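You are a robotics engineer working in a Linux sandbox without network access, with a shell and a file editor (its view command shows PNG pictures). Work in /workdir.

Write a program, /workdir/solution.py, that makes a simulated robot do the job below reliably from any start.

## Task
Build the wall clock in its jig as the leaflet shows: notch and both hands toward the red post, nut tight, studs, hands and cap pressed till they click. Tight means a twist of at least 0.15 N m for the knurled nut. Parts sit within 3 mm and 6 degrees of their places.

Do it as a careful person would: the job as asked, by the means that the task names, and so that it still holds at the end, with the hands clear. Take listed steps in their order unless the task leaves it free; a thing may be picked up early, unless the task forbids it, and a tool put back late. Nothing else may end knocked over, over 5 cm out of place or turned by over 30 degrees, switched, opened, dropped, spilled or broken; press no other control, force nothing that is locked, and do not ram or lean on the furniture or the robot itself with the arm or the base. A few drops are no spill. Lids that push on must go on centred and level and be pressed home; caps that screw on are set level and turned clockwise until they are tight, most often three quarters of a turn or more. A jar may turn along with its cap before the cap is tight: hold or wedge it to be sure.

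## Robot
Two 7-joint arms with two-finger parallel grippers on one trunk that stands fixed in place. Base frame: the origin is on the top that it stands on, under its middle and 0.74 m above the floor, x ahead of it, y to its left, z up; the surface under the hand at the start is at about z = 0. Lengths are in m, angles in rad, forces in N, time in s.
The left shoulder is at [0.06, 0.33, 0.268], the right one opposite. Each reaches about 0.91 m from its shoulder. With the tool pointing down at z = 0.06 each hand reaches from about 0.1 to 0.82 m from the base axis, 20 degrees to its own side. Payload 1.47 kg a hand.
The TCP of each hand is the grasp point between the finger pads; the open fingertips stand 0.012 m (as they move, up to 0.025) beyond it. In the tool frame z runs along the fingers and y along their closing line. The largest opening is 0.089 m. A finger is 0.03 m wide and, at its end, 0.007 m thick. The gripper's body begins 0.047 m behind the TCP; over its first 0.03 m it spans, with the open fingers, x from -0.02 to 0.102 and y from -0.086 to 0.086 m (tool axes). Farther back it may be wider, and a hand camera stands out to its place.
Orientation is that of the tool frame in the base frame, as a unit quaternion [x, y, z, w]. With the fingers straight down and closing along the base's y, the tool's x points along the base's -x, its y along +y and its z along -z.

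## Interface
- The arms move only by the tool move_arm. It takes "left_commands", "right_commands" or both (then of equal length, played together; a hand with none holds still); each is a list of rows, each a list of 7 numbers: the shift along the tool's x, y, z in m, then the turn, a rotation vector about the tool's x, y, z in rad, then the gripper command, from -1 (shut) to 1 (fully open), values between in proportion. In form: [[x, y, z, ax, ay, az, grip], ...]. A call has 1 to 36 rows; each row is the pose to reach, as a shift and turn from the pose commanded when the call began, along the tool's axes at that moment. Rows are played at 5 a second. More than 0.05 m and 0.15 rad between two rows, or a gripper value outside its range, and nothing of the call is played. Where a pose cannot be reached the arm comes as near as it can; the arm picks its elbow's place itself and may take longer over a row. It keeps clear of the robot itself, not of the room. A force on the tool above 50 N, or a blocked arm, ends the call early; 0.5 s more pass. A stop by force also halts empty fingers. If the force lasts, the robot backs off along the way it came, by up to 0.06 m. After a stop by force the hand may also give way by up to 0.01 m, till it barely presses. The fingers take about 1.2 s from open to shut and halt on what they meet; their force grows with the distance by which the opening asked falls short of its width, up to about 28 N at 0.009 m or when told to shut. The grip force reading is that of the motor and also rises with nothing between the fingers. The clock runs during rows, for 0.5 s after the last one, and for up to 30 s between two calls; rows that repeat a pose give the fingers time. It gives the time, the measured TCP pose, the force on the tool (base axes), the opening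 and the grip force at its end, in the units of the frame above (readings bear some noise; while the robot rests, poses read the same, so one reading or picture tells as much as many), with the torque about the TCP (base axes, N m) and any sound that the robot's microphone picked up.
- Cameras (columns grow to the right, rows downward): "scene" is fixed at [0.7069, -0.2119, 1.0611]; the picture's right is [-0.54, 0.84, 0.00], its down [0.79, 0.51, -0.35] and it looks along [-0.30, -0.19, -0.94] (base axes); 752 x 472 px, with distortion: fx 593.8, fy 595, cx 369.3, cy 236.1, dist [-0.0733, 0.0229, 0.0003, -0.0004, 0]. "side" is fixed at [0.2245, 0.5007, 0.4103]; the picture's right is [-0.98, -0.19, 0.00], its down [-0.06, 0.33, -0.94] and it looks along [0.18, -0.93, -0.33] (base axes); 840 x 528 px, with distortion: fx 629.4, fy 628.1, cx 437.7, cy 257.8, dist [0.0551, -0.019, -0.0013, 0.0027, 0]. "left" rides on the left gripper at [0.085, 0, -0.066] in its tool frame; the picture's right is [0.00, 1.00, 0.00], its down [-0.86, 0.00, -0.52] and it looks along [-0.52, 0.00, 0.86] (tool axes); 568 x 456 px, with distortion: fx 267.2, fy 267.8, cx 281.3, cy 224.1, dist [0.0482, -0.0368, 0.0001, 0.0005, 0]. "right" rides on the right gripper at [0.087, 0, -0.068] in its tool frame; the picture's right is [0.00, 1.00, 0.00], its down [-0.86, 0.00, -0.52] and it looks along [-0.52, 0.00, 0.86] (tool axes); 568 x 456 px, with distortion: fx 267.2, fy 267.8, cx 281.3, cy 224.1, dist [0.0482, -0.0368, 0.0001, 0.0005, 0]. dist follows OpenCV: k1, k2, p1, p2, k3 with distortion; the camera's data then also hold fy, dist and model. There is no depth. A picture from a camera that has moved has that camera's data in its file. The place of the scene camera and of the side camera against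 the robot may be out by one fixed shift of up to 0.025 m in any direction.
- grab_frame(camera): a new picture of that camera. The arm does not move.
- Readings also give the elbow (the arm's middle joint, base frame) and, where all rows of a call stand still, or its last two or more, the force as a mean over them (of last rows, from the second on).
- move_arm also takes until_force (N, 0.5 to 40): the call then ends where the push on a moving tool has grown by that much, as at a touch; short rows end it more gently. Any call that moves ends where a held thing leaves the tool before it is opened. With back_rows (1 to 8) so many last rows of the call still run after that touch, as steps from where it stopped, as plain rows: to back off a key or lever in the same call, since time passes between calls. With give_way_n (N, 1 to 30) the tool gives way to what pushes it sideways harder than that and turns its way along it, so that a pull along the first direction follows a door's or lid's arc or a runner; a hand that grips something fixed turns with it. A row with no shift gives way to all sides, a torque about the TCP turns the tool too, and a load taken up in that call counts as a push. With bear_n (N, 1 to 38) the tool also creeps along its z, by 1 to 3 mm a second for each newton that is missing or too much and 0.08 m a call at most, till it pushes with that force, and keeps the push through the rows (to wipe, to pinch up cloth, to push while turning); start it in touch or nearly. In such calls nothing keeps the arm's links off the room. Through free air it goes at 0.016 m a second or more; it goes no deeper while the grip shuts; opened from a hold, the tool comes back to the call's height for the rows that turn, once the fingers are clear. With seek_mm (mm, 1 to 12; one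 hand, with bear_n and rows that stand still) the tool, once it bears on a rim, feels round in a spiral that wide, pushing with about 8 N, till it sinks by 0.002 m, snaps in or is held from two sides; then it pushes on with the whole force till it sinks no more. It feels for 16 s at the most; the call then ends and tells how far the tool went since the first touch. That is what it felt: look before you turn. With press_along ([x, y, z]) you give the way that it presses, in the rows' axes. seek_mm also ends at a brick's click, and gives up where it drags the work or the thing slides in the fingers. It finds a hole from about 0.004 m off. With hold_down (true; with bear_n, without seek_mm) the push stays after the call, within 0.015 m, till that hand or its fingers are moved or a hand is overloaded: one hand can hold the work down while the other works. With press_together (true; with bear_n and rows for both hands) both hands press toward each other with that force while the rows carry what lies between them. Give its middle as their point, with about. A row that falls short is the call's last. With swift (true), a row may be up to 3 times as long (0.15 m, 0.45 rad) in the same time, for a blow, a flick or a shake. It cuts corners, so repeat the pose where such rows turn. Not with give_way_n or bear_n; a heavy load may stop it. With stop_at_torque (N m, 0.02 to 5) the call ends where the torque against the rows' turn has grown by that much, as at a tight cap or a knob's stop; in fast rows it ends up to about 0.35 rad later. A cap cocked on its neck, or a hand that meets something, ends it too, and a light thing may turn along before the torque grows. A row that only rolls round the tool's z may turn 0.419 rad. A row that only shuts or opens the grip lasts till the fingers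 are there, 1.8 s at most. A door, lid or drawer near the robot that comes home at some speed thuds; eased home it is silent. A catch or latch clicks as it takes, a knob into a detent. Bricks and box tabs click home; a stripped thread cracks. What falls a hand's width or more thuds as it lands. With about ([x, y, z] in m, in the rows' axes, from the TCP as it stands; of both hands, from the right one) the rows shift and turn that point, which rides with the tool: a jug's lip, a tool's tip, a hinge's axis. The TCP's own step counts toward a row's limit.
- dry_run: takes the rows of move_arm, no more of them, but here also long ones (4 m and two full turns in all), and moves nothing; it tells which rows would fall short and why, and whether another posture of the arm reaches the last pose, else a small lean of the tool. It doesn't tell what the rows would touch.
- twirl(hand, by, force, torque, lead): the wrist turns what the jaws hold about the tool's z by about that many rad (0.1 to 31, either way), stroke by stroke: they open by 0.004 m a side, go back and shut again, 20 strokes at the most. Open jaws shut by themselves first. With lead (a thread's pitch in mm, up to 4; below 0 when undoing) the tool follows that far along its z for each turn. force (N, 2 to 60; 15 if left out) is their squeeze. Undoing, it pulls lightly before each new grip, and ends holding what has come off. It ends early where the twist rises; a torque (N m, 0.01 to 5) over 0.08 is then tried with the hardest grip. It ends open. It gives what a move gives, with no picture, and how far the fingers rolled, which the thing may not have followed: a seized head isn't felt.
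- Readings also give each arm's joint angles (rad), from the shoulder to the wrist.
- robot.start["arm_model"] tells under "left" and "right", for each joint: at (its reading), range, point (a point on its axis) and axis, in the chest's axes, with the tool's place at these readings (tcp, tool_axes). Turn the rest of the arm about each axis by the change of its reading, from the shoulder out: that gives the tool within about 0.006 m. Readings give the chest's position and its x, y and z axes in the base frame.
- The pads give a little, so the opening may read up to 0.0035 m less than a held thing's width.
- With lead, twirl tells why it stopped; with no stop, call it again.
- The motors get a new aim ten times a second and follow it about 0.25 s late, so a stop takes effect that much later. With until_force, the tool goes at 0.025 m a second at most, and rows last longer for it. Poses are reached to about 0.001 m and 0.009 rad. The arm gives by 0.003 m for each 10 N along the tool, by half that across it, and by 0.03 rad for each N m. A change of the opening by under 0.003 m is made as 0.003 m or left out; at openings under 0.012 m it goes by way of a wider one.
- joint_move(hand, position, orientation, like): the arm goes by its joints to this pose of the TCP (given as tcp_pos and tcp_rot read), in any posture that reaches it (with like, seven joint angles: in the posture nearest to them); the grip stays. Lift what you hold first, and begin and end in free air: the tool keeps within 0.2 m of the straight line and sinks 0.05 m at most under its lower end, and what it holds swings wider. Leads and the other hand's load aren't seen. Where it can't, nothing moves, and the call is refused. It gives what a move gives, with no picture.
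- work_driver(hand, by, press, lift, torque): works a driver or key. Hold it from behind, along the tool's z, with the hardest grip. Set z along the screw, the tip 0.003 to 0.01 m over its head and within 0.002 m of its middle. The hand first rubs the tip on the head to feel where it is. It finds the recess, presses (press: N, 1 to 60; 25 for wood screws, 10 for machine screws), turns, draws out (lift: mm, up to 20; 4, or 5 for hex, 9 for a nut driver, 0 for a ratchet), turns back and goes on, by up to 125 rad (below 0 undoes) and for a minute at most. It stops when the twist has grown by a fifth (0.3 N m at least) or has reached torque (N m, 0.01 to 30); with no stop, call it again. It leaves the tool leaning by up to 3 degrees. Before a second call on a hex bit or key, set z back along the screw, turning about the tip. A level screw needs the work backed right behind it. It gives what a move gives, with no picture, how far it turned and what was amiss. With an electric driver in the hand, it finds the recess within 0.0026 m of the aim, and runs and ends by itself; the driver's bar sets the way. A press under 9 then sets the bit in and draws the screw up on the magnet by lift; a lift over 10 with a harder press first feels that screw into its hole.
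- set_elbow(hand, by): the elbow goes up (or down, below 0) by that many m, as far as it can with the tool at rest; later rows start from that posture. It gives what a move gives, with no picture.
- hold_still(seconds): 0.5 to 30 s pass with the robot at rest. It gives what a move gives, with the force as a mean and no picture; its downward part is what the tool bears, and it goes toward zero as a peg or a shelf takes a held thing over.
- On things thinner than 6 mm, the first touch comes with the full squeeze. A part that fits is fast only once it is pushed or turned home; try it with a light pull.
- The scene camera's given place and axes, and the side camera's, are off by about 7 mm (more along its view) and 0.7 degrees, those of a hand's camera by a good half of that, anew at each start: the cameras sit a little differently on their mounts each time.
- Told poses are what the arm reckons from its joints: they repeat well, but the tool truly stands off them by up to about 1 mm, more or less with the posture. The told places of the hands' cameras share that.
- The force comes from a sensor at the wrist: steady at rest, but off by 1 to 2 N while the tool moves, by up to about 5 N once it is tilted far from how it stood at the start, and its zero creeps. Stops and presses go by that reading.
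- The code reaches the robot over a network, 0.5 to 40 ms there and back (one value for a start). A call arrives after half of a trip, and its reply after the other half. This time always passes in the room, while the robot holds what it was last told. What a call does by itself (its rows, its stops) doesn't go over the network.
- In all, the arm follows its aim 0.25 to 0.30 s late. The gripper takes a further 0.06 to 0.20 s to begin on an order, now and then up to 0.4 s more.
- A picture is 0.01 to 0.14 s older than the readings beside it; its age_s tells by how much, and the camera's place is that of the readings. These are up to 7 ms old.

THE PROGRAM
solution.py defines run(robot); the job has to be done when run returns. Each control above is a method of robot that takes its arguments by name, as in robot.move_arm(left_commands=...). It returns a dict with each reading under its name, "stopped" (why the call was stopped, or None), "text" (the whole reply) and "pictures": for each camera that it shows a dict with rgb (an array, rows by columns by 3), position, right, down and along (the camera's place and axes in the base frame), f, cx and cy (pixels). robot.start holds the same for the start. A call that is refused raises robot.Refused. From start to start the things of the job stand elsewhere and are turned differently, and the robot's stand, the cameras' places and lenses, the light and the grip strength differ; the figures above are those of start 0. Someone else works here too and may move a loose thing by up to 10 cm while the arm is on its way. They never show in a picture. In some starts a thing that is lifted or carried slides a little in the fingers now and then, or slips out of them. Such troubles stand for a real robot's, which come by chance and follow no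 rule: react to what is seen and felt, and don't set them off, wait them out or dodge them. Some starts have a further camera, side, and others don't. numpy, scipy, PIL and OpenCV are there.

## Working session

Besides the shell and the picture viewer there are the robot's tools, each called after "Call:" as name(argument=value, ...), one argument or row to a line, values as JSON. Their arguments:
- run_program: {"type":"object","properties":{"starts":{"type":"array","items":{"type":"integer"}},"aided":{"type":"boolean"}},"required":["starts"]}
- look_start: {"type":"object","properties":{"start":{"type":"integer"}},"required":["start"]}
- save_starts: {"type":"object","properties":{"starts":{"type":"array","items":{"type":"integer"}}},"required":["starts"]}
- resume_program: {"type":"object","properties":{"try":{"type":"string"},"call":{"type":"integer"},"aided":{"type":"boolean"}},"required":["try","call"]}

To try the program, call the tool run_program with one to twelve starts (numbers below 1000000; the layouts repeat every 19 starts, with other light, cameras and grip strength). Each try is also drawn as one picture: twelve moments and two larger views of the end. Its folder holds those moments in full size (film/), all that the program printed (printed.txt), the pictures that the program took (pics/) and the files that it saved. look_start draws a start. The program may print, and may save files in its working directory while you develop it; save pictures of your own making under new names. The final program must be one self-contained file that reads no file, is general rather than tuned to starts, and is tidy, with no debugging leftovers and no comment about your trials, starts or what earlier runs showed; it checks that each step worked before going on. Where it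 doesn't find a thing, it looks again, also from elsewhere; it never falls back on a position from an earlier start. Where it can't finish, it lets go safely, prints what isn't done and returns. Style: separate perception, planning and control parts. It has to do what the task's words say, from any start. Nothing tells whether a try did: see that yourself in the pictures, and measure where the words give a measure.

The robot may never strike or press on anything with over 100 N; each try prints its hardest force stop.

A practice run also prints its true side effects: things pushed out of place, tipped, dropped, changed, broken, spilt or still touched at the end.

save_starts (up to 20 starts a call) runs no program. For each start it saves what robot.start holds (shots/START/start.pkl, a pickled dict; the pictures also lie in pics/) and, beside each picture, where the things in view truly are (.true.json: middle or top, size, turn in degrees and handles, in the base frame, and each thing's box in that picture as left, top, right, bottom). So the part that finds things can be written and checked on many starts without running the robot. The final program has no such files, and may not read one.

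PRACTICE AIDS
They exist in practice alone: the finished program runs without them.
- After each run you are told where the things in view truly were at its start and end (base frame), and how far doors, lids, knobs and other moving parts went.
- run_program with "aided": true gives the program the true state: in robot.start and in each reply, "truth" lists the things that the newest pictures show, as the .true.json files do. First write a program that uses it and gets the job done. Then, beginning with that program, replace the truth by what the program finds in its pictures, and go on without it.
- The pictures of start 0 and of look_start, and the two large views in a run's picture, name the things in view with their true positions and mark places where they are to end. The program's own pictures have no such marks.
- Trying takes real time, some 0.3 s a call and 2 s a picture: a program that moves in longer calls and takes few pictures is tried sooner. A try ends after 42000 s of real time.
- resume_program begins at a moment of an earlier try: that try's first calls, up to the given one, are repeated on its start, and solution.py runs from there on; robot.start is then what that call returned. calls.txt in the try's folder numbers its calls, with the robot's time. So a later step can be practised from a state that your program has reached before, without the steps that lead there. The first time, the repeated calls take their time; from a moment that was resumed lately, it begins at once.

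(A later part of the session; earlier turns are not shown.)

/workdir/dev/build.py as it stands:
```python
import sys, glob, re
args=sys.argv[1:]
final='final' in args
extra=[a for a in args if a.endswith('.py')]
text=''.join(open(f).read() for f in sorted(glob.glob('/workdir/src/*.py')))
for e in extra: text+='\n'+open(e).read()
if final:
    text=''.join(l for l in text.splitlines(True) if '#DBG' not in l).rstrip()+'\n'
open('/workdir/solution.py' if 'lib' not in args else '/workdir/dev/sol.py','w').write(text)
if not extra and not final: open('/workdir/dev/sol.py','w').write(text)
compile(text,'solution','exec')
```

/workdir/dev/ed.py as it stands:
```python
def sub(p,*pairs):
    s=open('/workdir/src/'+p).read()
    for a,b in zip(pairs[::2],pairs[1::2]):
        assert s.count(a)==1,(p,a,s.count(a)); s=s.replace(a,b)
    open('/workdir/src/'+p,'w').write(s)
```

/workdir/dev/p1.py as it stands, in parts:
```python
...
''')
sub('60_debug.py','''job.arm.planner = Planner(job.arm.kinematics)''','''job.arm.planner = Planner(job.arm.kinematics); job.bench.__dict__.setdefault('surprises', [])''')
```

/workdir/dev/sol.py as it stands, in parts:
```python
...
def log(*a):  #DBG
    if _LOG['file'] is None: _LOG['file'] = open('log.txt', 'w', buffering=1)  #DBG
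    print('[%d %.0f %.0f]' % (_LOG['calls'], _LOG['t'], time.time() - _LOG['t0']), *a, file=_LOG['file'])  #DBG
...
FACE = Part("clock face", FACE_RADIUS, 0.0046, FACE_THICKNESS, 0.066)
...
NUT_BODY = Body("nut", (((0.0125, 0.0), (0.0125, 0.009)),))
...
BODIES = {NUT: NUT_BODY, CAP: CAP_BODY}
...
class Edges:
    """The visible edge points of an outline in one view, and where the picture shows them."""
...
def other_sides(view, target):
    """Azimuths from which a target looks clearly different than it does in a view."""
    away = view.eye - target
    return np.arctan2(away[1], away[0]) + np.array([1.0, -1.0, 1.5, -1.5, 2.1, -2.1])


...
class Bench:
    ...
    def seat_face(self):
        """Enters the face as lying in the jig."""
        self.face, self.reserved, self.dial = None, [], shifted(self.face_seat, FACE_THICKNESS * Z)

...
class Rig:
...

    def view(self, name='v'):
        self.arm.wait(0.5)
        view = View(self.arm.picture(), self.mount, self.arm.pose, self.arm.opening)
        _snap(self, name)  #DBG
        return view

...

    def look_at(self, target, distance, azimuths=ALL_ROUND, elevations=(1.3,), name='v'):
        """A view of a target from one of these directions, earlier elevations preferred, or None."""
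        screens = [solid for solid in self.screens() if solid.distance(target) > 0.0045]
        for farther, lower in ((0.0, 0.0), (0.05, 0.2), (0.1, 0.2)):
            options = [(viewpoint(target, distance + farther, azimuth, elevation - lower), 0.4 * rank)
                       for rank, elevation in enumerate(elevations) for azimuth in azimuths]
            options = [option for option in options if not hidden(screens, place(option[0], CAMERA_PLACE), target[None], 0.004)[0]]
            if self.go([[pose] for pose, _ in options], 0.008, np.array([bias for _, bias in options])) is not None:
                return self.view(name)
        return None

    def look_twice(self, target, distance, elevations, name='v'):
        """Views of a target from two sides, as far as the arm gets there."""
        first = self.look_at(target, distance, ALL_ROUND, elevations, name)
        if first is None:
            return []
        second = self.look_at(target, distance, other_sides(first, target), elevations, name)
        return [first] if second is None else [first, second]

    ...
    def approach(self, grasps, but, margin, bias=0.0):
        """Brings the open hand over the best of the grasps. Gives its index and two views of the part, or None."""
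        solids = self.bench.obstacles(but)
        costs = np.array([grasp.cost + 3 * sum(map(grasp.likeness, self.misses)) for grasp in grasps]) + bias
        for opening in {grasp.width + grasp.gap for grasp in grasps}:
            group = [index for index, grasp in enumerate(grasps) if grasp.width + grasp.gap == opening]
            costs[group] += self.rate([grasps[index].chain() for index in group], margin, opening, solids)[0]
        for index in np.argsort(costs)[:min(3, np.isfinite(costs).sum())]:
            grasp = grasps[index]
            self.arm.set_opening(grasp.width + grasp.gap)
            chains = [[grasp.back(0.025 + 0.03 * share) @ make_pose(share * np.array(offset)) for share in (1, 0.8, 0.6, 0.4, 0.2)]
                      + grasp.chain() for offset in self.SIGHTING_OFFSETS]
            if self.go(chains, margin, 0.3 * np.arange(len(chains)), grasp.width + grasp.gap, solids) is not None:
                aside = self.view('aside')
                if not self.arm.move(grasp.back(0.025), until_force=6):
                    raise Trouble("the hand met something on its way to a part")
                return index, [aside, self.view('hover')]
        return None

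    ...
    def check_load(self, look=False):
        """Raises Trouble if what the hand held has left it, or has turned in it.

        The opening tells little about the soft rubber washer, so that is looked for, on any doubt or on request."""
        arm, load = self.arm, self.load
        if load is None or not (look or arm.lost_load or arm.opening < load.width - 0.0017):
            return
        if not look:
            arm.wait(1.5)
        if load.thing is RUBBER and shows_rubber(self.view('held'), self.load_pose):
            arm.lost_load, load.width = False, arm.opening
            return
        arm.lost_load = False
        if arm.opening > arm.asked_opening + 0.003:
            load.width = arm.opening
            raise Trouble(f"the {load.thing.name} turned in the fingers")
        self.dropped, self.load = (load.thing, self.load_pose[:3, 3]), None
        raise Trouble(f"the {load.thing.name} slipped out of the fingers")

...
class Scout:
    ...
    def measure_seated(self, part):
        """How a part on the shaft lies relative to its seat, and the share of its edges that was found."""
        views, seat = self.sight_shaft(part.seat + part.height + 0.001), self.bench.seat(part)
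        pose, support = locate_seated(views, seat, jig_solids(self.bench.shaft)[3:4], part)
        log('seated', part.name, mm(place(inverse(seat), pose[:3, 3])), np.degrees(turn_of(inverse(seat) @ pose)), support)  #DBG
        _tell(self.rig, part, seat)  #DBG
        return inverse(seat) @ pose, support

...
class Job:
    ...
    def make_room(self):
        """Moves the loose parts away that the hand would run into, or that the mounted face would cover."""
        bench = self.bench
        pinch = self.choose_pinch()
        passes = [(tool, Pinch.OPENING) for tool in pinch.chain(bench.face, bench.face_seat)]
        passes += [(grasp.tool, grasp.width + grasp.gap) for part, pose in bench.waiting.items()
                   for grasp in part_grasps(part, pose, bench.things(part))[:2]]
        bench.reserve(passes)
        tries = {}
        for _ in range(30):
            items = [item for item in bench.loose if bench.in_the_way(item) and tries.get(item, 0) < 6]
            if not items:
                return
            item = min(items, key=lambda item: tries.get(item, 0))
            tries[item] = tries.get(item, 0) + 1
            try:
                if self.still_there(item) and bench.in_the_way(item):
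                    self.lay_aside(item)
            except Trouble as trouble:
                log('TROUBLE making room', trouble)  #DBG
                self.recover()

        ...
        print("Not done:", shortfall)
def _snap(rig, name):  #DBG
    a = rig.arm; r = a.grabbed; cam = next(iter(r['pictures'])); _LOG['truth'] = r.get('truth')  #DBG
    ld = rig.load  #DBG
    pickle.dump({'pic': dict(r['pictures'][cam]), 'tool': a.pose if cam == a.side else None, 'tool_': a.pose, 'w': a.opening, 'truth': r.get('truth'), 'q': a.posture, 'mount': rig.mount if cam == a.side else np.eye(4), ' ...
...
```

```bash
cd /workdir; sed -n 330,600p src/50_job.py
```

```text
        ways = [[seat @ flat_pose(0, 0, turn) @ hub @ fingers_at(np.zeros(3), yaw) for turn in (error, 0.0)] for yaw in (0, np.pi)]
        arm.set_opening(2 * part.radius + 0.008)
        askew, straight = ways[rig.reach([[shifted(way[0], 0.05 * Z)] for way in ways], f"the {part.name}")]
        arm.settle(shifted(askew, 0.025 * Z), 0.005 * Z, 0.0004)
        arm.touch(-0.025 * Z, stride=0.002)
        arm.set_opening(0)
        arm.move(shifted(straight, (arm.aim - askew)[2, 3] * Z), swing=0.05, about=place(inverse(askew), seat[:3, 3]), stop_at_torque=0.15)
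        arm.set_opening(2 * part.radius + 0.006)

    def mount_face(self):
        self.due = FACE
        if self.bench.dial is None:
            self.lay_face()
        self.check_face()

    def lay_face(self):
        """Takes the face off its stand by the rim and lowers it over the shaft and the red post."""
        rig, arm, bench = self.rig, self.arm, self.bench
        pinch = self.choose_pinch()
        self.scout.align_scene_camera()
        face, seat = bench.face, bench.face_seat
        arm.set_opening(Pinch.OPENING)
        chain = pinch.chain(face, seat)
        rig.reach([chain], "the rim of the face", margin=0.002, solids=bench.obstacles(face))
        arm.move(pinch.scoop(face, 0), stride=0.003, until_force=4)
        if np.linalg.norm((arm.pose - pinch.scoop(face, 0))[:3, 3]) > 0.005:
            arm.move(chain[0])
            raise Trouble("the fingers ran into the rim of the face")
        arm.play([pinch.scoop(face, share) for share in np.linspace(0, 1, 13)[1:]])
        arm.set_opening(0)
        arm.wait(0.5)
        if not 0.002 < arm.opening < 0.008:
            arm.set_opening(Pinch.OPENING)
            arm.play([pinch.scoop(face, share) for share in np.linspace(1, 0, 13)[1:]])
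            arm.move(chain[0])
            raise Trouble("the fingers missed the rim of the face")
        arm.lost_load = False
        rig.load = Load(FACE, inverse(pinch.tool(np.eye(4))) @ make_pose(-FACE_THICKNESS * Z), arm.opening, arm.pose)
        arm.move(chain[3], stride=0.012, swing=0.04)
        rig.check_load()
        arm.move(chain[5], stride=0.02, swing=0.06, about=rig.load.held[:3, 3])
        rig.check_load()
        self.scout.sight_held_face()
        barriers = shaft_barriers(FACE.hole, FACE.seat) + [(RED_POST_TOP + 0.001, RED_POST[0], NOTCH_HALF_WIDTH - RED_POST_RADIUS)]
        rig.insert(seat, HoleSearch(barriers, (0.0008, 0.0008, 0.007), 0.0115), SHAFT_TIP + 0.004, force=1.5, tries=16)
        rig.release()
        arm.move(arm.aim @ make_pose(-0.026 * Z), stride=0.005)
        arm.shift(0.07 * Z)
        bench.seat_face()

    def check_face(self):
        bench = self.bench
        dial, support = self.scout.measure_dial(self.rig.look_twice(bench.jig[:3, 3] + 0.11 * Z, 0.18, (1.3, 1.1), name='dial'))
        _tell(self.rig, 'face', dial)  #DBG
        error = inverse(shifted(bench.face_seat, FACE_THICKNESS * Z)) @ dial
        if support < 0.5 or np.linalg.norm(error[:3, 3]) > 0.0035 or np.linalg.norm(turn_of(error)) > 0.05:
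            raise Trouble("the face does not lie on its seat")
        bench.dial = flat_pose(*dial[:2, 3], yaw_of(dial), bench.dial[2, 3])

    def straddle_nut(self):
        """Brings the open fingers round the nut, just above the face; twirling lets the hand drift."""
        arm, point = self.arm, self.bench.shaft[:3, 3] + (self.bench.dial[2, 3] + 0.003) * Z
        if arm.opening < NUT_BODY.width + 0.008:
            arm.set_opening(NUT_BODY.width + 0.012)
        tool = fingers_at(point, yaw_of(arm.pose))
        if np.linalg.norm((arm.pose - tool)[:3, 3]) > 0.01:
            tools = [fingers_at(point, yaw) for yaw in ALL_ROUND]
            tool = tools[self.rig.reach([[shifted(tool, 0.04 * Z), shifted(tool, 0.002 * Z)] for tool in tools], "the nut", margin=0.001)]
        arm.move(tool, until_force=5)

    def tighten_nut(self):
        """Runs the nut down until the twist rises, and tries it once more with the wrist."""
        arm = self.arm
        self.lay_on(NUT)
        for _ in range(12):
            self.straddle_nut()
            arm.call("twirl", None, hand=arm.side, by=9, torque=self.TIGHT)
            if arm.reply["stopped"] and "twist" in arm.reply["stopped"]:
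                arm.set_opening(0)
                arm.wait(0.5)
                gripped, before = abs(arm.opening - NUT_BODY.width) < 0.004, arm.pose
                stopped = arm.play(arm.line(arm.aim @ make_pose(turn=0.25 * Z), swing=0.015), stop_at_torque=0.19)["stopped"]
                log('nut check', gripped, stopped, np.degrees(turn_of(inverse(before) @ arm.pose)), arm.reading('wrist_torque'))  #DBG
                arm.set_opening(NUT_BODY.width + 0.01)
                if gripped and stopped:
                    self.check_on_shaft(NUT)
                    self.check_face()
                    return
        self.check_on_shaft(NUT)
        raise Trouble("the nut did not get tight")

    def mount_hand(self, part):
        """A hand is pressed home while the fingers keep it straight; if it slides in them, it is pressed from above."""
        self.lay_on(part)
        if not self.has_clicked:
            self.straighten(part, np.radians(1.5))
            self.press_on_shaft(part, 0.008)
        if abs(self.check_on_shaft(part)) > SKEW_LIMIT:
            self.faults.append(f"the {part.name} does not point to the red post")

    def mount_cap(self):
        self.lay_on(CAP)
        self.press_on_shaft(CAP, 0.0)
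        self.check_on_shaft(CAP)

    def press_on_shaft(self, part, opening):
        self.rig.rise(SHAFT_TIP + 0.015)
        top = self.bench.shaft[:3, 3] + (part.seat + part.height + 0.001) * Z
        tools = [hand_down(top + fingertip(opening) * Z, yaw) for yaw in yaw_of(self.arm.aim) + ALL_ROUND]
        if not self.click(f"the {part.name}", tools, opening, top):
            self.write_off(part)

    @property
    def has_clicked(self):
        """Whether a click has been heard since the latest part was taken."""
        return self.arm.snaps > self.rig.snaps_at_take

    def click(self, name, tools, opening, point, share=0.0):
        """Presses a part until it clicks, unless it has clicked on its way in. Tells whether the fingers met it."""
        for more in (1.0, 1.2, 1.35):
            if not self.has_clicked and not self.rig.press_home(tools, opening, point, more * share):
                return False
        if not self.has_clicked:
            self.faults.append(f"{name} did not click")
            log('UNCLICKED', name)  #DBG
        return True

    # Studs. They lie on their sides, so a level hand sets them in; it reaches only some holes, and a hand
    # from above takes them on from there.

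    def mount_stud(self, count):
        """Gets the studs in the face up to this count."""
        bench = self.bench
        if len(bench.studs) < count:
            self.enter_stud()
        else:
            self.check_stud()
        if bench.studs[-1] == self.entry and count < 4:
            self.move_stud()
        self.press_stud(bench.studs[-1])
        self.rig.view('pressed'); _tell(self.rig, STUD_BODY, bench.hole(bench.studs[-1]))  #DBG

    def enter_stud(self):
        """Sets a loose stud into the open hole that a level hand reaches best."""
        rig, bench = self.rig, self.bench
        self.fetch(STUD_BODY)
        held = rig.load.held
        rig.load.held = held @ flat_pose(0, 0, np.pi * (held[2, 0] > 0))
        rig.view('held'); _tell(rig, STUD_BODY, rig.load_pose)  #DBG
        ways = list(itertools.product(bench.open_holes, np.radians(np.arange(-60, 61, 12))))
        chains = [[bench.hole(*way) @ make_pose((back, 0, height)) @ inverse(rig.load.held)
                   for back, height in ((0.03, 0.022), (0, 0.02), (0, 0.004))] for way in ways]
        self.entry, turn = ways[rig.reach(chains, "a hole for a stud", margin=0.001, solids=bench.obstacles(spare=0.025))]
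        dial, support = self.scout.measure_dial([rig.view('aim')])
        _tell(rig, STUD_BODY, rig.load_pose)  #DBG
        shift = place(dial, STUD_HOLES[self.entry]) - bench.hole(self.entry)[:3, 3] if support > 0.5 else np.zeros(3)
        self.arm.move(shifted(bench.hole(self.entry, turn), 0.017 * Z) @ inverse(rig.load.held))
        self.set_stud(self.entry, shifted(bench.hole(self.entry, turn), shift), 0.0006)

    def press_stud(self, index):
        """The studs lie beyond the posts that bear the face, so one finger holds the face down while the other presses."""
        height, span = STUD_BODY.height + 0.0008, FULL_OPENING + FINGER_THICKNESS
        top = self.bench.hole(index) @ make_pose(height * Z)
        chords = [top @ flat_pose(0, 0, skew) @ make_pose(turn=-height / span * Y) for skew in (-0.44, 0.44)]
        tools = [chord @ hand_down((-FULL_OPENING / 2 - 0.001, 0, fingertip(FULL_OPENING)), side * np.pi / 2)
                 for chord in chords for side in (1, -1)]
        if not self.click(f"the stud at {3 * (4 - index)} o'clock", tools, FULL_OPENING, top[:3, 3], 0.52):
            raise Trouble("the fingers did not meet the stud")

    def set_stud(self, index, seat, spread):
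        search = HoleSearch([(seat[2, 3] + STUD_PIN, 0.0, 0.0008)], (spread, spread, 0.0))
        self.rig.insert(seat, search, seat[2, 3] + STUD_PIN + 0.003, doubt=STUD_PIN)
        self.rig.release()
        self.bench.studs.append(index)
        self.arm.shift(0.03 * Z)
        self.check_stud()

    def check_stud(self):
        """Makes sure by sight that the latest stud stands in its hole; if not, it has to be searched for."""
        bench = self.bench
        if not self.scout.sees_stud(bench.studs[-1]):
            self.rig.dropped = STUD_BODY, bench.hole(bench.studs.pop())[:3, 3]
            raise Trouble("a stud did not stay in its hole")

    def move_stud(self):
        """Takes the latest stud from above out of its hole and sets it into another."""
        rig, arm, bench = self.rig, self.arm, self.bench
        source, target = bench.studs[-1], bench.open_holes[0]
        pose, way = shifted(bench.hole(source), 0.001 * Z), (bench.hole(target) - bench.hole(source))[:3, 3]
        grasps = [Grasp(fingers_at(pose[:3, 3] + 0.002 * Z, yaw), STUD_BODY.width, 0.012, spare=None) for yaw in ALL_ROUND + yaw_of(pose)]
        arm.set_opening(grasps[0].width + grasps[0].gap)
        chains = [[grasp.back(0.04), shifted(grasp.back(0.045), way), shifted(grasp.back(0.001), way)] for grasp in grasps]
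        grasp = grasps[rig.reach(chains, "a stud in the face", margin=0.001)]
        rig.view('station'); _tell(rig, STUD_BODY, pose)  #DBG
        try:
            rig.take(grasp, STUD_BODY, pose)
        finally:
            if rig.has_taken:
                bench.studs.pop()
        rig.rise(SHAFT_TIP + 0.016)
        arm.shift(way)
        rig.check_load()
        self.set_stud(target, shifted(pose, way - 0.001 * Z), 0.0004)

    # The whole

    def retrieve(self, thing, point):
        """Finds what has been lost at a point; a part that was lost over the shaft may have fallen into place."""
        bench, part = self.bench, self.due
        if thing is BODIES.get(part, part) and np.linalg.norm((point - bench.shaft[:3, 3])[:2]) < 0.015:
            if part is FACE:
                return bench.seat_face()
            error, support = self.scout.measure_seated(part)
            if support > 0.55 and np.linalg.norm(error[:2, 3]) < 0.006 and error[2, 3] > -0.0012:
                return bench.stack.append(part)
        if isinstance(thing, Body):
            self.scout.missing.append(thing)
        if thing is not FACE:
            self.scout.look_for(thing, point)

    def recover(self):
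        """After a step has failed: finds what has been dropped, puts down what the hand holds and lifts it clear."""
        rig = self.rig
        if rig is None:
            return
        rig.rise(SHAFT_TIP + 0.025)
        if rig.dropped is not None:
            (thing, point), rig.dropped = rig.dropped, None
            log('DROPPED', thing.name, 'at', mm(place(inverse(self.bench.jig), point)))  #DBG
            self.arm.wait(2); self.arm.set_opening(0.03); rig.look_twice(point * (1, 1, 0) + 0.04 * Z, 0.24, (1.35, 1.1), name='dropped'); _tell(rig, thing, make_pose(point))  #DBG
            self.retrieve(thing, point)
        if rig.load is not None and isinstance(rig.load.thing, Body):
            self.put_away()
        elif rig.load is not None:
            part, pose = rig.load.thing, rig.set_down([rig.load.origin])
            if part is not FACE:
                self.bench.waiting[part] = pose
        rig.rise(SHAFT_TIP + 0.025)

    def build(self):
        """Does the steps in turn, and tells what is not done."""
        steps = self.steps()
        for number, (name, step) in enumerate(steps):
            if number < _LOG.get('from', 0): continue  #DBG
            _save(self, number, name)  #DBG
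            for attempt in range(1, self.ATTEMPTS + 1):
                try:
                    step()
                    break
                except Exception as trouble:  # whatever went wrong, the hand has to let go safely
                    log('TROUBLE', name, trouble, '' if isinstance(trouble, Trouble) else traceback.format_exc())  #DBG
                    if _LOG.get('strict'): raise  #DBG
                    with suppress(Trouble, self.robot.Refused):
                        self.recover()
                    if attempt == 5 and number > 0 and name != 'the clock face': log('SKIPPED', name); print('SKIPPED', name, trouble); break  #DBG
                    if attempt == self.ATTEMPTS:
                        return self.faults + [f"{name}: {trouble}"] + [later for later, _ in steps[number + 1:]]
        self.rig.rise(0.2)
        return self.faults


def run(robot):
    for shortfall in Job(robot).build():
        print("Not done:", shortfall)
```

```bash
cd /workdir; sed -n 18,106p src/47_scout.py; sed -n 222,260p src/20_perception.py; grep -n "filter=" src/*.py; grep -n "#DBG" src/00_head.py
```

```text
        first = yaw_of(rig.arm.pose)
        for quarter in range(4):
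            azimuths = first + quarter * np.pi / 2 + np.array([0.0, -0.3, 0.3])
            target = place(bench.jig, (0.012, 0.012, 0.068)) + (0.045 - 0.03 * quarter) * heading(azimuths[0] + np.pi / 2)
            views.append(rig.look_at(target, 0.19, azimuths, (1.3, 1.05) if quarter % 2 else (0.95, 1.2), name='jig'))
        views = [view for view in views if view is not None]
        if len(views) >= 3:
            guess = best_turn(views, jig_outline(), bench.jig, np.radians(np.arange(-21, 22, 3)), 27, jig_solids)
            if self.adopt_calibration(*calibrate(views, guess)):
                return views
        raise Trouble("the jig could not be measured")

    def adopt_calibration(self, mount, jig, support):
        log('calib', mm(mount[:3, 3]), np.degrees(turn_of(mount)), mm(jig[:3, 3]), np.degrees(yaw_of(jig)), support)  #DBG
        if support > 0.7:
            self.rig.mount, self.bench.jig, self.bench.shaft = mount, jig, jig
        return support > 0.7

    def survey(self, views=(), low=Bench.AREA_LOW, high=Bench.AREA_HIGH, sweep=0):
        """Adds views from above until the open spots of a part of the work area have been seen twice.

        Each later sweep looks from other sides and from lower down."""
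        bench, rig, views = self.bench, self.rig, list(views)
        solids = rig.screens() + ([leaflet_solid(bench.jig @ flat_pose(0.25, 0))] if bench.leaflet is None else [])
        spots = bench.surface(0.025, low, high, sweep == 2).reshape(-1, 3) + 0.012 * Z
        spots = spots[distance_to(solids, spots) > 0.005]
        targets = [np.linspace(start + 0.13, end - 0.13, int((end - start) / 0.18) + 1) for start, end in zip(low, high)]
        poses = [viewpoint(place(bench.jig, target), 0.3 - 0.04 * min(sweep, 1), azimuth + 0.4 * sweep, (1.4, 1.05, 0.8)[sweep % 3])
                 for azimuth in np.arange(6) * np.pi / 3 for target in lattice(*targets, 0.0)]
        poses = [pose for pose, cost in zip(poses, rig.rate([[pose] for pose in poses], 0.015)[0]) if cost < 1.8]

        def covered(view):
            return view.sees(spots, solids, 0.004) & (np.linalg.norm(spots - view.eye, axis=1) < 0.42)

        example = views[0] if views else rig.view()
        covers = [covered(example.moved_to(pose)) for pose in poses]
        seen = sum(covered(view) * 1 for view in views) + np.zeros(len(spots))
        for _ in range(10):
            gains = np.array([np.mean(cover * np.select([seen == 0, seen == 1], [1.0, 0.4])) for cover in covers])
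            if gains.max(initial=0) < 0.02:
                break
            picks = np.argsort(-gains)[:8]
            index = rig.go([[poses[pick]] for pick in picks], 0.015, -4 * gains[picks] / gains.max(), roam=False)
            if index is not None:
                views.append(rig.view('survey'))
                seen += covers[picks[index]]
                log('survey', gains[picks[index]], np.mean(seen == 0), np.mean(seen == 1))  #DBG
            for pick in sorted(picks if index is None else picks[[index]], reverse=True):
                del poses[pick], covers[pick]
        return views

    def take_stock(self, views):
        """Finds the leaflet, the parts board, the face and the loose parts."""
        bench = self.bench
        for sweep in range(3):
            views = self.survey(views if sweep == 0 else (), sweep=sweep)
            if sweep == 0 and not self.adopt_calibration(*calibrate(views, bench.jig, (4, 0))):
                views = [view.remounted(self.rig.mount) for view in views]
            if bench.leaflet is None:
                leaflet, support = find_leaflet(views, bench.jig, jig_solids(bench.jig))
                log('leaflet', mm(place(inverse(bench.jig), leaflet[:3, 3])), support)  #DBG
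                bench.leaflet = leaflet if support > 0.3 else None
            if bench.board is None:
                self.enter_board(views)
            if bench.face is None:
                self.enter_face(views)
            if bench.board is not None and bench.face is not None:
                self.enter_items(views, bench.surface(0.002))
                if not self.missing or sweep > 0:
                    return
        raise Trouble("the parts board or the clock face was not found")

    def enter_board(self, views, low=Bench.AREA_LOW, high=Bench.AREA_HIGH):
        bench = self.bench
        board, support = find_board(views, bench.jig, low, high, jig_solids(bench.jig), bench.waiting or BOARD_PARTS, bench.board)
        log('board', mm(place(inverse(bench.jig), board[:3, 3])), np.degrees(yaw_of(inverse(bench.jig) @ board)), support)  #DBG
        if support > 0.45:
            bench.place_board(board)

    def enter_face(self, views):
        bench = self.bench
        face, support = find_face(views, bench.jig, Bench.AREA_LOW, Bench.AREA_HIGH, jig_solids(bench.jig))
        log('face', mm(place(inverse(bench.jig), face[:3, 3])), np.degrees(yaw_of(inverse(bench.jig) @ face)), support)  #DBG
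        if support > 0.55:
            bench.face = face
            bench.stand = face[:2, 3] if bench.stand is None else bench.stand

    def enter_items(self, views, grid):
        items = find_items(views, grid, self.rig.screens(), self.missing, self.bench.loose)
            tolerance = 0.3 * reach if stage or iteration or not shifts else 1e3
            trust = 2.0 * weights / (1 + (error / tolerance) ** 2)
            values -= np.linalg.solve(slope.T @ (slope * trust[:, None]) + np.eye(len(values)), slope.T @ (trust * error) + values)
    return values * spreads


def fit_outline(views, outline, guess, solids=(), spreads=(0.004, 0.004, 0.001, 0.001, 0.001, 0.05), reach=0, filter=None,
                reaches=(4, 2.5, 1.5), margin=0.002):
    """The pose near the guess at which an outline fits the views, and the share of its edges that was found."""
    edge_sets = [Edges(view, outline, guess, solids, filter and filter(view), margin) for view in views]
    edge_sets = [edges for edges in edge_sets if len(edges.points) >= 8]
    if not edge_sets:
        return guess, 0.0
    shifts = [edges.best_shift(guess, reach)[0] for edges in edge_sets] if reach else None
    change = refine(edge_sets, lambda p, index: (guess @ make_pose(p[:3], p[3:]), None), spreads, reaches, shifts)
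    pose = guess @ make_pose(change[:3], change[3:])
    _LOG['edges'] = (edge_sets, pose)  #DBG
    return pose, float(np.average([edges.support(pose) for edges in edge_sets], weights=[len(e.points) for e in edge_sets]))


def jig_outline():
    outline = Outline(0.004).rectangle(PLATE_LOW, PLATE_HIGH, PLATE_HIGH[2])
    for half in (HOUSING_HALF, POCKET_HALF):
        outline.rectangle((-half, -half), (half, half), HOUSING_TOP)
    for post in POSTS:
        outline.circle(post, POST_RADIUS, POST_TOP).column(post, POST_RADIUS, 0.02, POST_TOP - 0.002)
    return outline.column(RED_POST, RED_POST_RADIUS, 0.015, RED_POST_TOP - 0.002)


def board_outline():
    outline = Outline(0.004).rectangle(np.negative(BOARD_HALF), BOARD_HALF, BOARD_TOP)
    for hole in BOARD_HOLES:
        outline.circle(hole, 0.0028, BOARD_TOP)
    for (x, y), half in RIDGES:
        for side, end in itertools.product((-1, 1), repeat=2):
            outline.line((x + end * 0.011, y + side * half, RIDGE_TOP), (x + end * 0.018, y + side * half, RIDGE_TOP))
    return outline


src/20_perception.py:228:def fit_outline(views, outline, guess, solids=(), spreads=(0.004, 0.004, 0.001, 0.001, 0.001, 0.05), reach=0, filter=None,
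17:import pickle, time, traceback  #DBG
18:np.set_printoptions(precision=4, suppress=True, linewidth=250)  #DBG
19:_LOG = {'file': None, 'n': 0, 't0': time.time(), 't': 0, 'calls': 0}  #DBG
20:def log(*a):  #DBG
21:    if _LOG['file'] is None: _LOG['file'] = open('log.txt', 'w', buffering=1)  #DBG
22:    print('[%d %.0f %.0f]' % (_LOG['calls'], _LOG['t'], time.time() - _LOG['t0']), *a, file=_LOG['file'])  #DBG
23:def _watch(limit):  #DBG
24:    import threading, os, ctypes  #DBG
25:    main = threading.get_ident()  #DBG
26:    def bark():  #DBG
27:        time.sleep(limit); log('WATCHDOG'); ctypes.pythonapi.PyThreadState_SetAsyncExc(ctypes.c_ulong(main), ctypes.py_object(KeyboardInterrupt)); time.sleep(60); os._exit(3)  #DBG
28:    threading.Thread(target=bark, daemon=True).start()  #DBG
29:def mm(v): return np.round(np.asarray(v, float) * 1e3, 2)  #DBG
40:    def __init__(self, *a): log('RAISED', *a); super().__init__(*a)  #DBG
```

```bash
cd /workdir; python3 dev/build.py final lib; cp dev/sol.py /tmp/final.py; python3 dev/build.py lib; wc /tmp/final.py; awk 'length>120' /tmp/final.py | wc -l;  awk 'length>130' /tmp/final.py | wc -l; awk 'length>130 {print FNR": "length}' /tmp/final.py | tr '\n' ' '; python3 -c "import black" ; python3 -c "import yapf"; python3 -c "import autopep8"; python3 --version
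```

```text
  3085  19395 163016 /tmp/final.py
101
27
591: 131 672: 136 822: 135 847: 132 937: 135 1007: 133 1102: 138 1142: 135 1410: 131 1545: 137 1573: 135 1673: 140 1674: 138 1815: 136 2039: 132 2110: 131 2135: 131 2305: 132 2374: 135 2628: 135 2699: 135 2736: 141 2836: 131 2842: 139 2879: 131 2902: 138 3019: 138 Python 3.13.15Traceback (most recent call last):
  File "<string>", line 1, in <module>
    import black
ModuleNotFoundError: No module named 'black'
Traceback (most recent call last):
  File "<string>", line 1, in <module>
    import yapf
ModuleNotFoundError: No module named 'yapf'
Traceback (most recent call last):
  File "<string>", line 1, in <module>
    import autopep8
ModuleNotFoundError: No module named 'autopep8'
```

```bash
cd /workdir/dev; grep -n "fit_outline(" ../src/*.py | cut -c1-220; sed -n '/def settle/,/^    def /p' ../src/40_control.py; grep -n "settle(" ../src/*.py | cut -c1-160; sed -n '/^class Edges/,/def best_shift/p' ../src/20_perception.py
```

```text
../src/20_perception.py:228:def fit_outline(views, outline, guess, solids=(), spreads=(0.004, 0.004, 0.001, 0.001, 0.001, 0.05), reach=0, filter=None,
../src/20_perception.py:306:    return fit_outline(views, outline, guess, [*solids, *steps], (0.0015, 0.0015, 0.0007, 1e-6, 1e-6, 1e-6), 4, reaches=(2.5, 1.5, 1.5))
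../src/22_silhouettes.py:118:    pose, support = fit_outline(views, outline, guess, solids, spreads, 9, lambda view: 2 * view.image[..., 2], (3, 2, 1.5))
../src/24_search.py:85:    fits = [fit_outline(views, outline, guess, solids, spreads, reach=12, reaches=(6, 4, 2.5)) for guess in guesses]
../src/24_search.py:87:    return fit_outline(views, outline, pose, solids, spreads)
../src/24_search.py:140:    return fit_outline(views, face_outline(), guess, solids, spreads, reach)
../src/24_search.py:222:    fits = [fit_outline(views, part_outline(part), seat, solids, spreads, 4)]
../src/24_search.py:227:        others = [fit_outline(views, part_outline(part), guess, solids, spreads, 4) for guess in guesses]
../src/24_search.py:234:    pose, support = fit_outline([view], part_outline(RUBBER), pose, (), (0.002, 0.001, 0.002, 0.03, 0.1, 1e-6), 4, margin=0.0)
../src/47_scout.py:227:        seen, support = fit_outline([view], jig_outline(), jig, solids, (0.02, 0.02, 0.015, 1e-6, 1e-6, 0.015), 24)
../src/47_scout.py:252:        fits = [fit_outline([view], part_outline(part), expected @ flat_pose(0, 0, turn), (), spreads, 3, margin=0.0)
../src/50_job.py:237:        pose, support = fit_outline(views, part_outline(part, guess[2, 2] < 0), guess, (), spreads, 7)
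    def settle(self, target, away, tolerance=0.00025, about=(0, 0, 0)):
        """Comes up to the target from `away` again and again until the tool's point `about` lands squarely on it."""
        axis, wanted = unit(away), place(target, about)
        aim = target
        for attempt in range(8):
            self.play(self.line(shifted(aim, away)) + [aim, aim])
            miss = place(self.pose, about) - wanted
            across = miss - axis * (miss @ axis)
            if np.linalg.norm(across) < tolerance * (1 + attempt / 6) or self.lost_load:
                break
            aim = shifted(aim, -across * (0.8 if np.linalg.norm(across) > 0.0006 else 0.35))
        return miss

    def touch(self, shift, force=3.0, stride=0.001):
../src/40_control.py:95:    def settle(self, target, away, tolerance=0.00025, about=(0, 0, 0)):
../src/45_rig.py:144:        arm.settle(grasp.back(0.015), -0.005 * way, 0.0004)
../src/45_rig.py:221:            arm.settle(above @ inverse(self.load.held), 0.004 * Z, about=self.load.held[:3, 3])
../src/45_rig.py:253:        arm.settle(shifted(nearest, 0.014 * Z), 0.005 * Z, 0.0004)
../src/50_job.py:333:        arm.settle(shifted(askew, 0.025 * Z), 0.005 * Z, 0.0004)
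class Edges:
    """The visible edge points of an outline in one view, and where the picture shows them."""

    def __init__(self, view, outline, pose, solids, image=None, margin=0.002):
        points, directions = outline.seen_from(place(inverse(pose), view.eye))
        seen = view.sees(place(pose, points), solids, margin)
        self.view, self.points, self.directions = view, points[seen], directions[seen]
        self.image = view.image if image is None else image
        self.found = self.normals = self.weights = None
        self.ids = outline.ids[seen]  #DBG

    def contrast(self, pixels, normals):
        """The step in colour across edges with these normals."""
        along = normals[..., ::-1] * (1, -1)
        step = sum(sample(self.image, pixels + 0.75 * normals + slide * along)
                   - sample(self.image, pixels - 0.75 * normals + slide * along) for slide in (-1.0, 0.0, 1.0)) / 3
        inside = np.all((pixels > 2) & (pixels < self.view.size - 3), -1)
        return (np.maximum(step, 0) if self.image.ndim == 2 else np.linalg.norm(step, axis=-1)) * inside

    def projected(self, pose, camera=None):
        pixels = self.view.project(place(pose, self.points), camera)
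        along = self.view.project(place(pose, self.points + 1e-4 * self.directions), camera) - pixels + 1e-9
        return pixels, unit(along[:, ::-1] * (1, -1))

    def best_shift(self, pose, reach):
```

```bash
cd /workdir/dev; tar czf src_pre27.tgz ../src 2>/dev/null; cat > p27.py <<'EOF'
from ed import sub
import re
sub('45_rig.py',
 "def view(self, name='v'):", "def view(self):",
 "_snap(self, name)  #DBG", "_snap(self, _caller())  #DBG",
 "elevations=(1.3,), name='v'):", "elevations=(1.3,)):",
 "return self.view(name)", "return self.view()",
 "def look_twice(self, target, distance, elevations, name='v'):", "def look_twice(self, target, distance, elevations):",
 "ALL_ROUND, elevations, name)", "ALL_ROUND, elevations)",
 "other_sides(first, target), elevations, name)", "other_sides(first, target), elevations)",
 "self.view('aside')", "self.view()", "self.view('hover')", "self.view()", "self.view('held')", "self.view()")
for f in ('47_scout.py','50_job.py'):
    s=open('../src/'+f).read()
    s=re.sub(r", name='\w+'\)", ")", s)
    s=re.sub(r"\.view\('\w+'\)", ".view()", s)
    open('../src/'+f,'w').write(s)
sub('60_debug.py', "def _snap(rig, name):  #DBG", "def _caller():  #DBG\n    return next(f.name for f in traceback.extract_stack()[::-1] if f.name not in ('_caller', 'view', 'look_at', 'look_twice'))  #DBG\ndef _snap(rig, name):  #DBG")
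sub('20_perception.py',
 '''0.001, 0.05), reach=0, filter=None,
                reaches=(4, 2.5, 1.5), margin=0.002):
    """The pose near the guess at which an outline fits the views, and the share of its edges that was found."""
    edge_sets = [Edges(view, outline, guess, solids, filter and filter(view), margin) for view in views]''',
 '''0.001, 0.05), reach=0,
                image_of=None, reaches=(4, 2.5, 1.5), margin=0.002):
    """The pose near the guess at which an outline fits the views, and the share of its edges that was found."""
    edge_sets = [Edges(view, outline, guess, solids, image_of and image_of(view), margin) for view in views]''')
sub('40_control.py', "else 0.35))\n        return miss\n", "else 0.35))\n")
sub('50_job.py',
 "            except Trouble as trouble:\n                log('TROUBLE making room', trouble)  #DBG\n", "            except Trouble:\n                log('TROUBLE making room')  #DBG\n",
 "                gripped, before = abs(arm.opening - NUT_BODY.width) < 0.004, arm.pose\n", "                gripped = abs(arm.opening - NUT_BODY.width) < 0.004\n                before = arm.pose  #DBG\n",
 '''        bench, part = self.bench, self.due
        if thing is BODIES.get(part, part) and np.linalg.norm((point - bench.shaft[:3, 3])[:2]) < 0.015:
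            if part is FACE:
                return bench.seat_face()
            error, support = self.scout.measure_seated(part)
            if support > 0.55 and np.linalg.norm(error[:2, 3]) < 0.006 and error[2, 3] > -0.0012:
                return bench.stack.append(part)
''','''        bench, part = self.bench, self.due
        if thing is BODIES.get(part, part) and np.linalg.norm((point - bench.shaft[:3, 3])[:2]) < 0.015:
            if part is FACE:
                bench.seat_face()
                return
            error, support = self.scout.measure_seated(part)
            if support > 0.55 and np.linalg.norm(error[:2, 3]) < 0.006 and error[2, 3] > -0.0012:
                bench.stack.append(part)
                return
''')
EOF
python3 p27.py && cd .. && python3 dev/build.py final lib && cp dev/sol.py /tmp/final.py && awk 'length>120 {print FNR": "$0}' /tmp/final.py
```

```text
124:         ends = np.stack([(height - start[2]) / (ways[..., 2] + 1e-12) for height in (self.low - margin, self.high + margin)])
248:         return np.array([(radius * np.cos(angle), radius * np.sin(angle), z) for radius, z in piece for angle in angles])
312:             rows = [(x, 0, 0.003, 0.004) for x in np.arange(thing.blade[0][0], thing.blade[-1][0], 0.008)] if thing.blade else []
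325:     return float(np.interp(opening, [0, 0.008, 0.025, 0.04, 0.06, 0.089], [0.0244, 0.025, 0.0252, 0.0241, 0.021, 0.0124]))
359:             *[Box.spanning(board, (x - 0.018, y - half, 0), (x + 0.018, y + half, RIDGE_TOP)) for (x, y), half in RIDGES]]
375:     """A picture and the camera that took it. `mount` corrects the camera's told place; `tool` is the hand it rides on."""
459:     padded = np.pad(flat, ((0, -len(flat) % 512), (0, 0))).reshape(-1, 512, 2) if len(flat) else np.zeros((1, 1, 2), "f")
494:         self.fixed.append((np.c_[centre[0] + radius * cos, centre[1] + radius * sin, 0 * cos + z], np.c_[-sin, cos, 0 * cos]))
567:         return float(np.mean((np.abs(self.errors(pose, camera)) < within) & (self.weights > 0.2))) if len(self.points) else 0.0
583:             return np.concatenate([edges.errors(*model(trial * spreads, index)) for index, edges in enumerate(edge_sets)])
591:             values -= np.linalg.solve(slope.T @ (slope * trust[:, None]) + np.eye(len(values)), slope.T @ (trust * error) + values)
605:     return pose, float(np.average([edges.support(pose) for edges in edge_sets], weights=[len(e.points) for e in edge_sets]))
672:     return fit_outline(views, outline, guess, [*solids, *steps], (0.0015, 0.0015, 0.0007, 1e-6, 1e-6, 1e-6), 4, reaches=(2.5, 1.5, 1.5))
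688:         edge_sets = [Edges(view, jig_outline(), jig, jig_solids(jig), margin=0.008 if reach else 0.003) for view in views]
798:     """The ways in which a body can rest on a level, each with the freedom left to it. A stud may be propped on its pin."""
813:     """The cap's pose near the guess, and the mismatch. Its lower parts lie in shade, so only what faces up is fitted."""
822:             outline.line(start + 0.0004 * Z, end + 0.0004 * Z).line(end + (CAP.height - 0.0004) * Z, start + (CAP.height - 0.0004) * Z)
823:         guess, spreads = axis_pose(CAP_BODY, place(guess, CAP_BODY.middle), guess[:3, 2]), (0.0002, 0.004, 0.004, 0.2, 1e-6, 1e-6)
824:     pose, support = fit_outline(views, outline, guess, solids, spreads, 9, lambda view: 2 * view.image[..., 2], (3, 2, 1.5))
846:             fits = [fit_cap(views, axis_pose(CAP_BODY, middle, heading(turn)), solids) for turn in np.arange(10) * np.pi / 10]
847:             pose, mismatch = min([(pose, mismatch)] + [(pose, mismatch + 0.012) for pose, mismatch in fits], key=lambda fit: fit[1])
855:     """The pose of a loose part near a point on a level, and the mismatch that is left. `before` is its last known pose."""
865:             pose, _ = fit_body(patches, body, pose, (0.004, 0.004, 0.003 if len(patches) > 1 else 1e-4, 0.01, 0.01), (4, 3, 2))
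869:         rough = sorted(((*fit_body(patches, body, *guess, (3.0, 2.0)), guess[1]) for guess in guesses), key=lambda fit: fit[1])
879:         leaning = [axis_pose(body, centre, heading(turn) + slant * Z) for turn in np.arange(8) * np.pi / 4 for slant in slants]
880:         leaning = [shifted(pose, (level - body.underside(pose)) * Z) for pose in leaning] + ([] if before is None else [before])
894:         return axis_pose(CAP_BODY, place(pose, CAP_BODY.middle), pose[:3, 2] * np.sign(pose[:3, 2] @ item.axis)), mismatch
937: JIG_MARKS = [("grey", lattice((-0.06, -0.02, 0.02, 0.06, 0.1), (-0.06, 0.06), 0.01) + lattice((-0.06, 0.1), (-0.025, 0.025), 0.01), 0),
938:              ("wood", lattice((-0.05, 0.02, 0.09), (-0.09, 0.09), 0.01) + lattice((-0.09, 0.135), (-0.05, 0.05), 0.01), 0),
954:     """The flat poses, within a rectangle of the frame, at which a thing's marks show best: (score, pose), best first."""
998:         return sum(np.sum((sample(view.cues["pale"], view.project(inside)) - sample(view.cues["pale"], view.project(outside)))
1007:     turns = np.radians(np.arange(0, 360, 3)) if before is None else yaw_of(inverse(jig) @ before) + np.radians(np.arange(-45, 46, 2))
1015:     guesses = [shifted(pose, (STAND_TOP + FACE_THICKNESS) * Z) for _, pose in search(views, FACE_MARKS, low, high, [0.0], jig)]
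1065:     own = {HANGER: (0.45 - np.abs(redness)) / 0.15, RUBBER: -green / 0.5 - 0.5, BRASS: (yellowness(colours) - 0.3) / 0.15,
1099:         inside, around = (part.margin(x, y) < 0) & (np.hypot(x, y) > part.hole), np.abs(part.margin(x, y) - 0.005) < 0.002
1100:         scores.append(cv2.filter2D(oddness, -1, inside / inside.sum() - around / around.sum(), borderType=cv2.BORDER_CONSTANT))
1102:     return [flat_pose(*grid[index][:2], yaws[turns[index]], grid[index][2]) @ flat_pose(-part.middle[0], 0) for index in peaks(best, 0.2)]
1106:     """The pose of a flat part that may lean, or lie end for end or overturned, and the share of its edges that was found."""
1110:     guesses += [guess @ make_pose(0.004 * Z, 0.35 * heading(yaw)) for yaw in np.arange(6) * np.pi / 3] * (not part.blade)
1116:     """The pose of a part on the shaft, where it may be turned or hang cocked, and the share of its edges that was found."""
1130:     pose, support = fit_outline([view], part_outline(RUBBER), pose, (), (0.002, 0.001, 0.002, 0.03, 0.1, 1e-6), 4, margin=0.0)
1142:         if mismatch < limit and item.body in wanted and distance_to(solids + [other.ball for other in known + found], item.centre) > 0:
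1184:         """Spheres that fill the links: the joint that each follows, its centre in the reference posture and its radius."""
1225:         jacobian = self.jacobian(self.links(posture), self.forward(posture)[:, :3, 3])[0] * np.repeat([1, 4], 3)[:, None]
1269:         self.no_hand_zone = [Column(shoulder, 0.072, 0, 0.17), Column(shoulder, 0.089, 0.05, 0.17), Ball(shoulder, 0.137)]
1277:         own = np.c_[distance_to(self.own_base, centres[:, wrist:hand]), distance_to(self.no_hand_zone, centres[:, hand:])]
1410:                         (-0.003, -LEAFLET_HALF_WIDTH - 0.005 - spare, 0), (0.2, LEAFLET_HALF_WIDTH + 0.005 + spare, length + 0.01))
1450:             self.waiting = {part: shift @ pose if self.on_board(pose[:3, 3]) else pose for part, pose in self.waiting.items()}
1456:         return point[2] > BOARD_TOP - 0.002 and board_solids(self.board)[0].distance(point * (1, 1, 0) + BOARD_TOP / 2 * Z) < 0
1484:                 Box.spanning(self.jig, (-0.1, 0.42, 0), (1, 2, 0.06)), Box.spanning(self.jig, (-0.12, 0.58, 0), (1, 2, 0.3))]
1522:         return np.where(np.linalg.norm((points - self.dial[:3, 3])[..., :2], axis=-1) < FACE_RADIUS, self.dial[2, 3], level)
1535:         """The height of the surface that a loose part rests on, which may be a higher one than that under its middle."""
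1544:         """Parts that lie on the face are to be taken first, then those that have been tried least and have most room."""
1545:         return (item.centre[2] > POST_TOP) * 2.5 - item.attempts + float(distance_to(self.neighbours(item) + self.things(), item.centre))
1573:         spots = spots[(distance_to(solids + self.reserved, spots + 0.008 * Z) > 0.042) & (distance_to(solids, spots + 0.17 * Z) > 0.11)
1609:         """1 if the fingers stand as they do in the other grasp; near 0 if they are elsewhere or turned by half a radian."""
1649:     solids = [solid for solid in solids if solid.distance(pose[:3, 3]) < 0.2] + part_solids(part, pose)[1:] * (part is not HANGER)
1673:                 cost = (2.2 * abs(lean) ** 0.5 + 1500 * max(0.0018 - hold, 0) + 0.5 * grounded + 0.2 * rank + 30 * abs(offset) * (lean == 0)
1674:                         + 1.0 * (gap < 0.01) + 2.0 * abs(np.sin(turn)) * bool(part.blade) + 3 * abs(upward[-1] - upward[0]) / part.height)
1683:         tools = [fingers_at(foot, np.arctan2(item.axis[1], item.axis[0]), 0, STUD_OFFSET)] if abs(item.axis[2]) < 0.15 else []
1723:             hold = np.linalg.norm(touch[-1] - touch[0]) * np.mean((np.abs(x) < FINGER_HALF_WIDTH - 0.002) & (z < PAD_END))
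1730:                 grasps += [Grasp(tools[index], width, gap, costs[index]) for index in np.flatnonzero(clearances > 0.0002)]
1735:     """The best two ways, each a cost and a tool pose, to set a part down at the origin so that it comes to rest the right way."""
1772:         tipped = face @ turned(np.eye(4), -out * STAND_RADIUS - FACE_THICKNESS * Z, share * self.TILT * np.cross(out, Z))
1791:     return face @ flat_pose(0, 0, turn) @ flat_pose(0.007 * max(-lean, 0), 0) @ turned(upright, (0.0945, 0, height), lean * Y)
1815:         return np.array([0.5 + 0.47 * np.tanh((play + 0.0002 - np.hypot(x, y + arm * yaw)) / 0.0003) for _, arm, play in self.barriers])
1890:         return {f"{self.side}_commands": [[*map(float, step[:3, 3]), *map(float, turn_of(step)), self.grip] for step in steps]}
2010:     SIGHTING_OFFSETS = [(-0.05, 0, 0), (-0.03, 0.04, 0), (-0.03, -0.04, 0), (0, 0.045, 0), (0, -0.045, 0), (0, 0, -0.01)]
2038:         rated = self.arm.planner.postures(chains, self.balls(opening), solids, self.arm.posture, margin, 0.1 if self.load else 0.03)
2109:             options = [option for option in options if not hidden(screens, place(option[0], CAMERA_PLACE), target[None], 0.004)[0]]
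2134:             chains = [[grasp.back(0.025 + 0.03 * share) @ make_pose(share * np.array(offset)) for share in (1, 0.8, 0.6, 0.4, 0.2)]
2228:                 if not touched or search.explains(height) or (search.is_through(height) and height < seat[2, 3] + 0.008):
2281:             target = place(bench.jig, (0.012, 0.012, 0.068)) + (0.045 - 0.03 * quarter) * heading(azimuths[0] + np.pi / 2)
2303:         targets = [np.linspace(start + 0.13, end - 0.13, int((end - start) / 0.18) + 1) for start, end in zip(low, high)]
2304:         poses = [viewpoint(place(bench.jig, target), 0.3 - 0.04 * min(sweep, 1), azimuth + 0.4 * sweep, (1.4, 1.05, 0.8)[sweep % 3])
2349:         board, support = find_board(views, bench.jig, low, high, jig_solids(bench.jig), bench.waiting or BOARD_PARTS, bench.board)
2373:             views, corner = self.rig.look_twice(middle, 0.17, (1.25, 1.05)), place(inverse(bench.jig), middle)[:2] - 0.06
2446:         solids = bench.fittings + jig_solids(bench.jig)[3:5] + ([Ball(self.rig.load_pose[:3, 3], 0.013)] if self.rig.load else [])
2531:             return search([view], JIG_MARKS, (-0.02, -0.02), (0.02, 0.02), np.radians(np.arange(-9, 10)), pose, 0.002)[0][1]
2591:             self.arm, idle = sorted(arms.values(), key=lambda arm: np.linalg.norm(arm.kinematics.shoulder - bench.jig[:3, 3]))
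2627:         pinches = [pinches[index] for index in np.flatnonzero(np.isfinite(rate([pinch.ending(bench.face_seat) for pinch in pinches])))]
2640:             self.turn_face([np.clip(turns[index], -1, 1) for index in np.argsort(np.abs(turns) - counts) if counts[index]])
2644:         """Turns the face on its stand, with a finger in its notch, by one of these angles; earlier ones are preferred."""
2648:         chains = [[notch_hook(face, share * angle, height, *way) for share, height in ((0, 0.02), (0.5, 0.007), (1, 0.007))]
2687:         grasps = [grasp for gap in (0.008, 0.004, 0.002) for grasp in shifting_grasps(item, bench.level_under(item), gap, solids)]
2698:         options = [(flat_pose(*spot[:2], yaw) @ tool, rank + 0.1 * order) for order, spot in enumerate(spots) for yaw in ALL_ROUND[::2]
2735:         later = np.array([min(rig.rate(self.shaft_chains(part, inverse(grasp.tool) @ guess)[::3], 0.0, grasp.width)[0]) for grasp in grasps])
2769:         search = HoleSearch(shaft_barriers(part.hole, part.seat), (0.0005, 0.0005, 0.0), 0.0012 if part is CAP else 0.0025)
2772:         rig.insert(bench.shaft @ flat_pose(0, 0, turn, part.seat), search, SHAFT_TIP + 0.003, doubt=0.0013 * (part is not HANGER))
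2776:         """Turns the clock hand in the fingers about the shaft until it is seen to point straight; tells whether it does."""
2835:         ways = [[seat @ flat_pose(0, 0, turn) @ hub @ fingers_at(np.zeros(3), yaw) for turn in (error, 0.0)] for yaw in (0, np.pi)]
2841:         arm.move(shifted(straight, (arm.aim - askew)[2, 3] * Z), swing=0.05, about=place(inverse(askew), seat[:3, 3]), stop_at_torque=0.15)
2878:         barriers = shaft_barriers(FACE.hole, FACE.seat) + [(RED_POST_TOP + 0.001, RED_POST[0], NOTCH_HALF_WIDTH - RED_POST_RADIUS)]
2901:             tool = tools[self.rig.reach([[shifted(tool, 0.04 * Z), shifted(tool, 0.002 * Z)] for tool in tools], "the nut", margin=0.001)]
2915:                 stopped = arm.play(arm.line(arm.aim @ make_pose(turn=0.25 * Z), swing=0.015), stop_at_torque=0.19)["stopped"]
2982:         self.entry, turn = ways[rig.reach(chains, "a hole for a stud", margin=0.001, solids=bench.obstacles(spare=0.025))]
2989:         """The studs lie beyond the posts that bear the face, so one finger holds the face down while the other presses."""
3018:         grasps = [Grasp(fingers_at(pose[:3, 3] + 0.002 * Z, yaw), STUD_BODY.width, 0.012, spare=None) for yaw in ALL_ROUND + yaw_of(pose)]
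3020:         chains = [[grasp.back(0.04), shifted(grasp.back(0.045), way), shifted(grasp.back(0.001), way)] for grasp in grasps]
```

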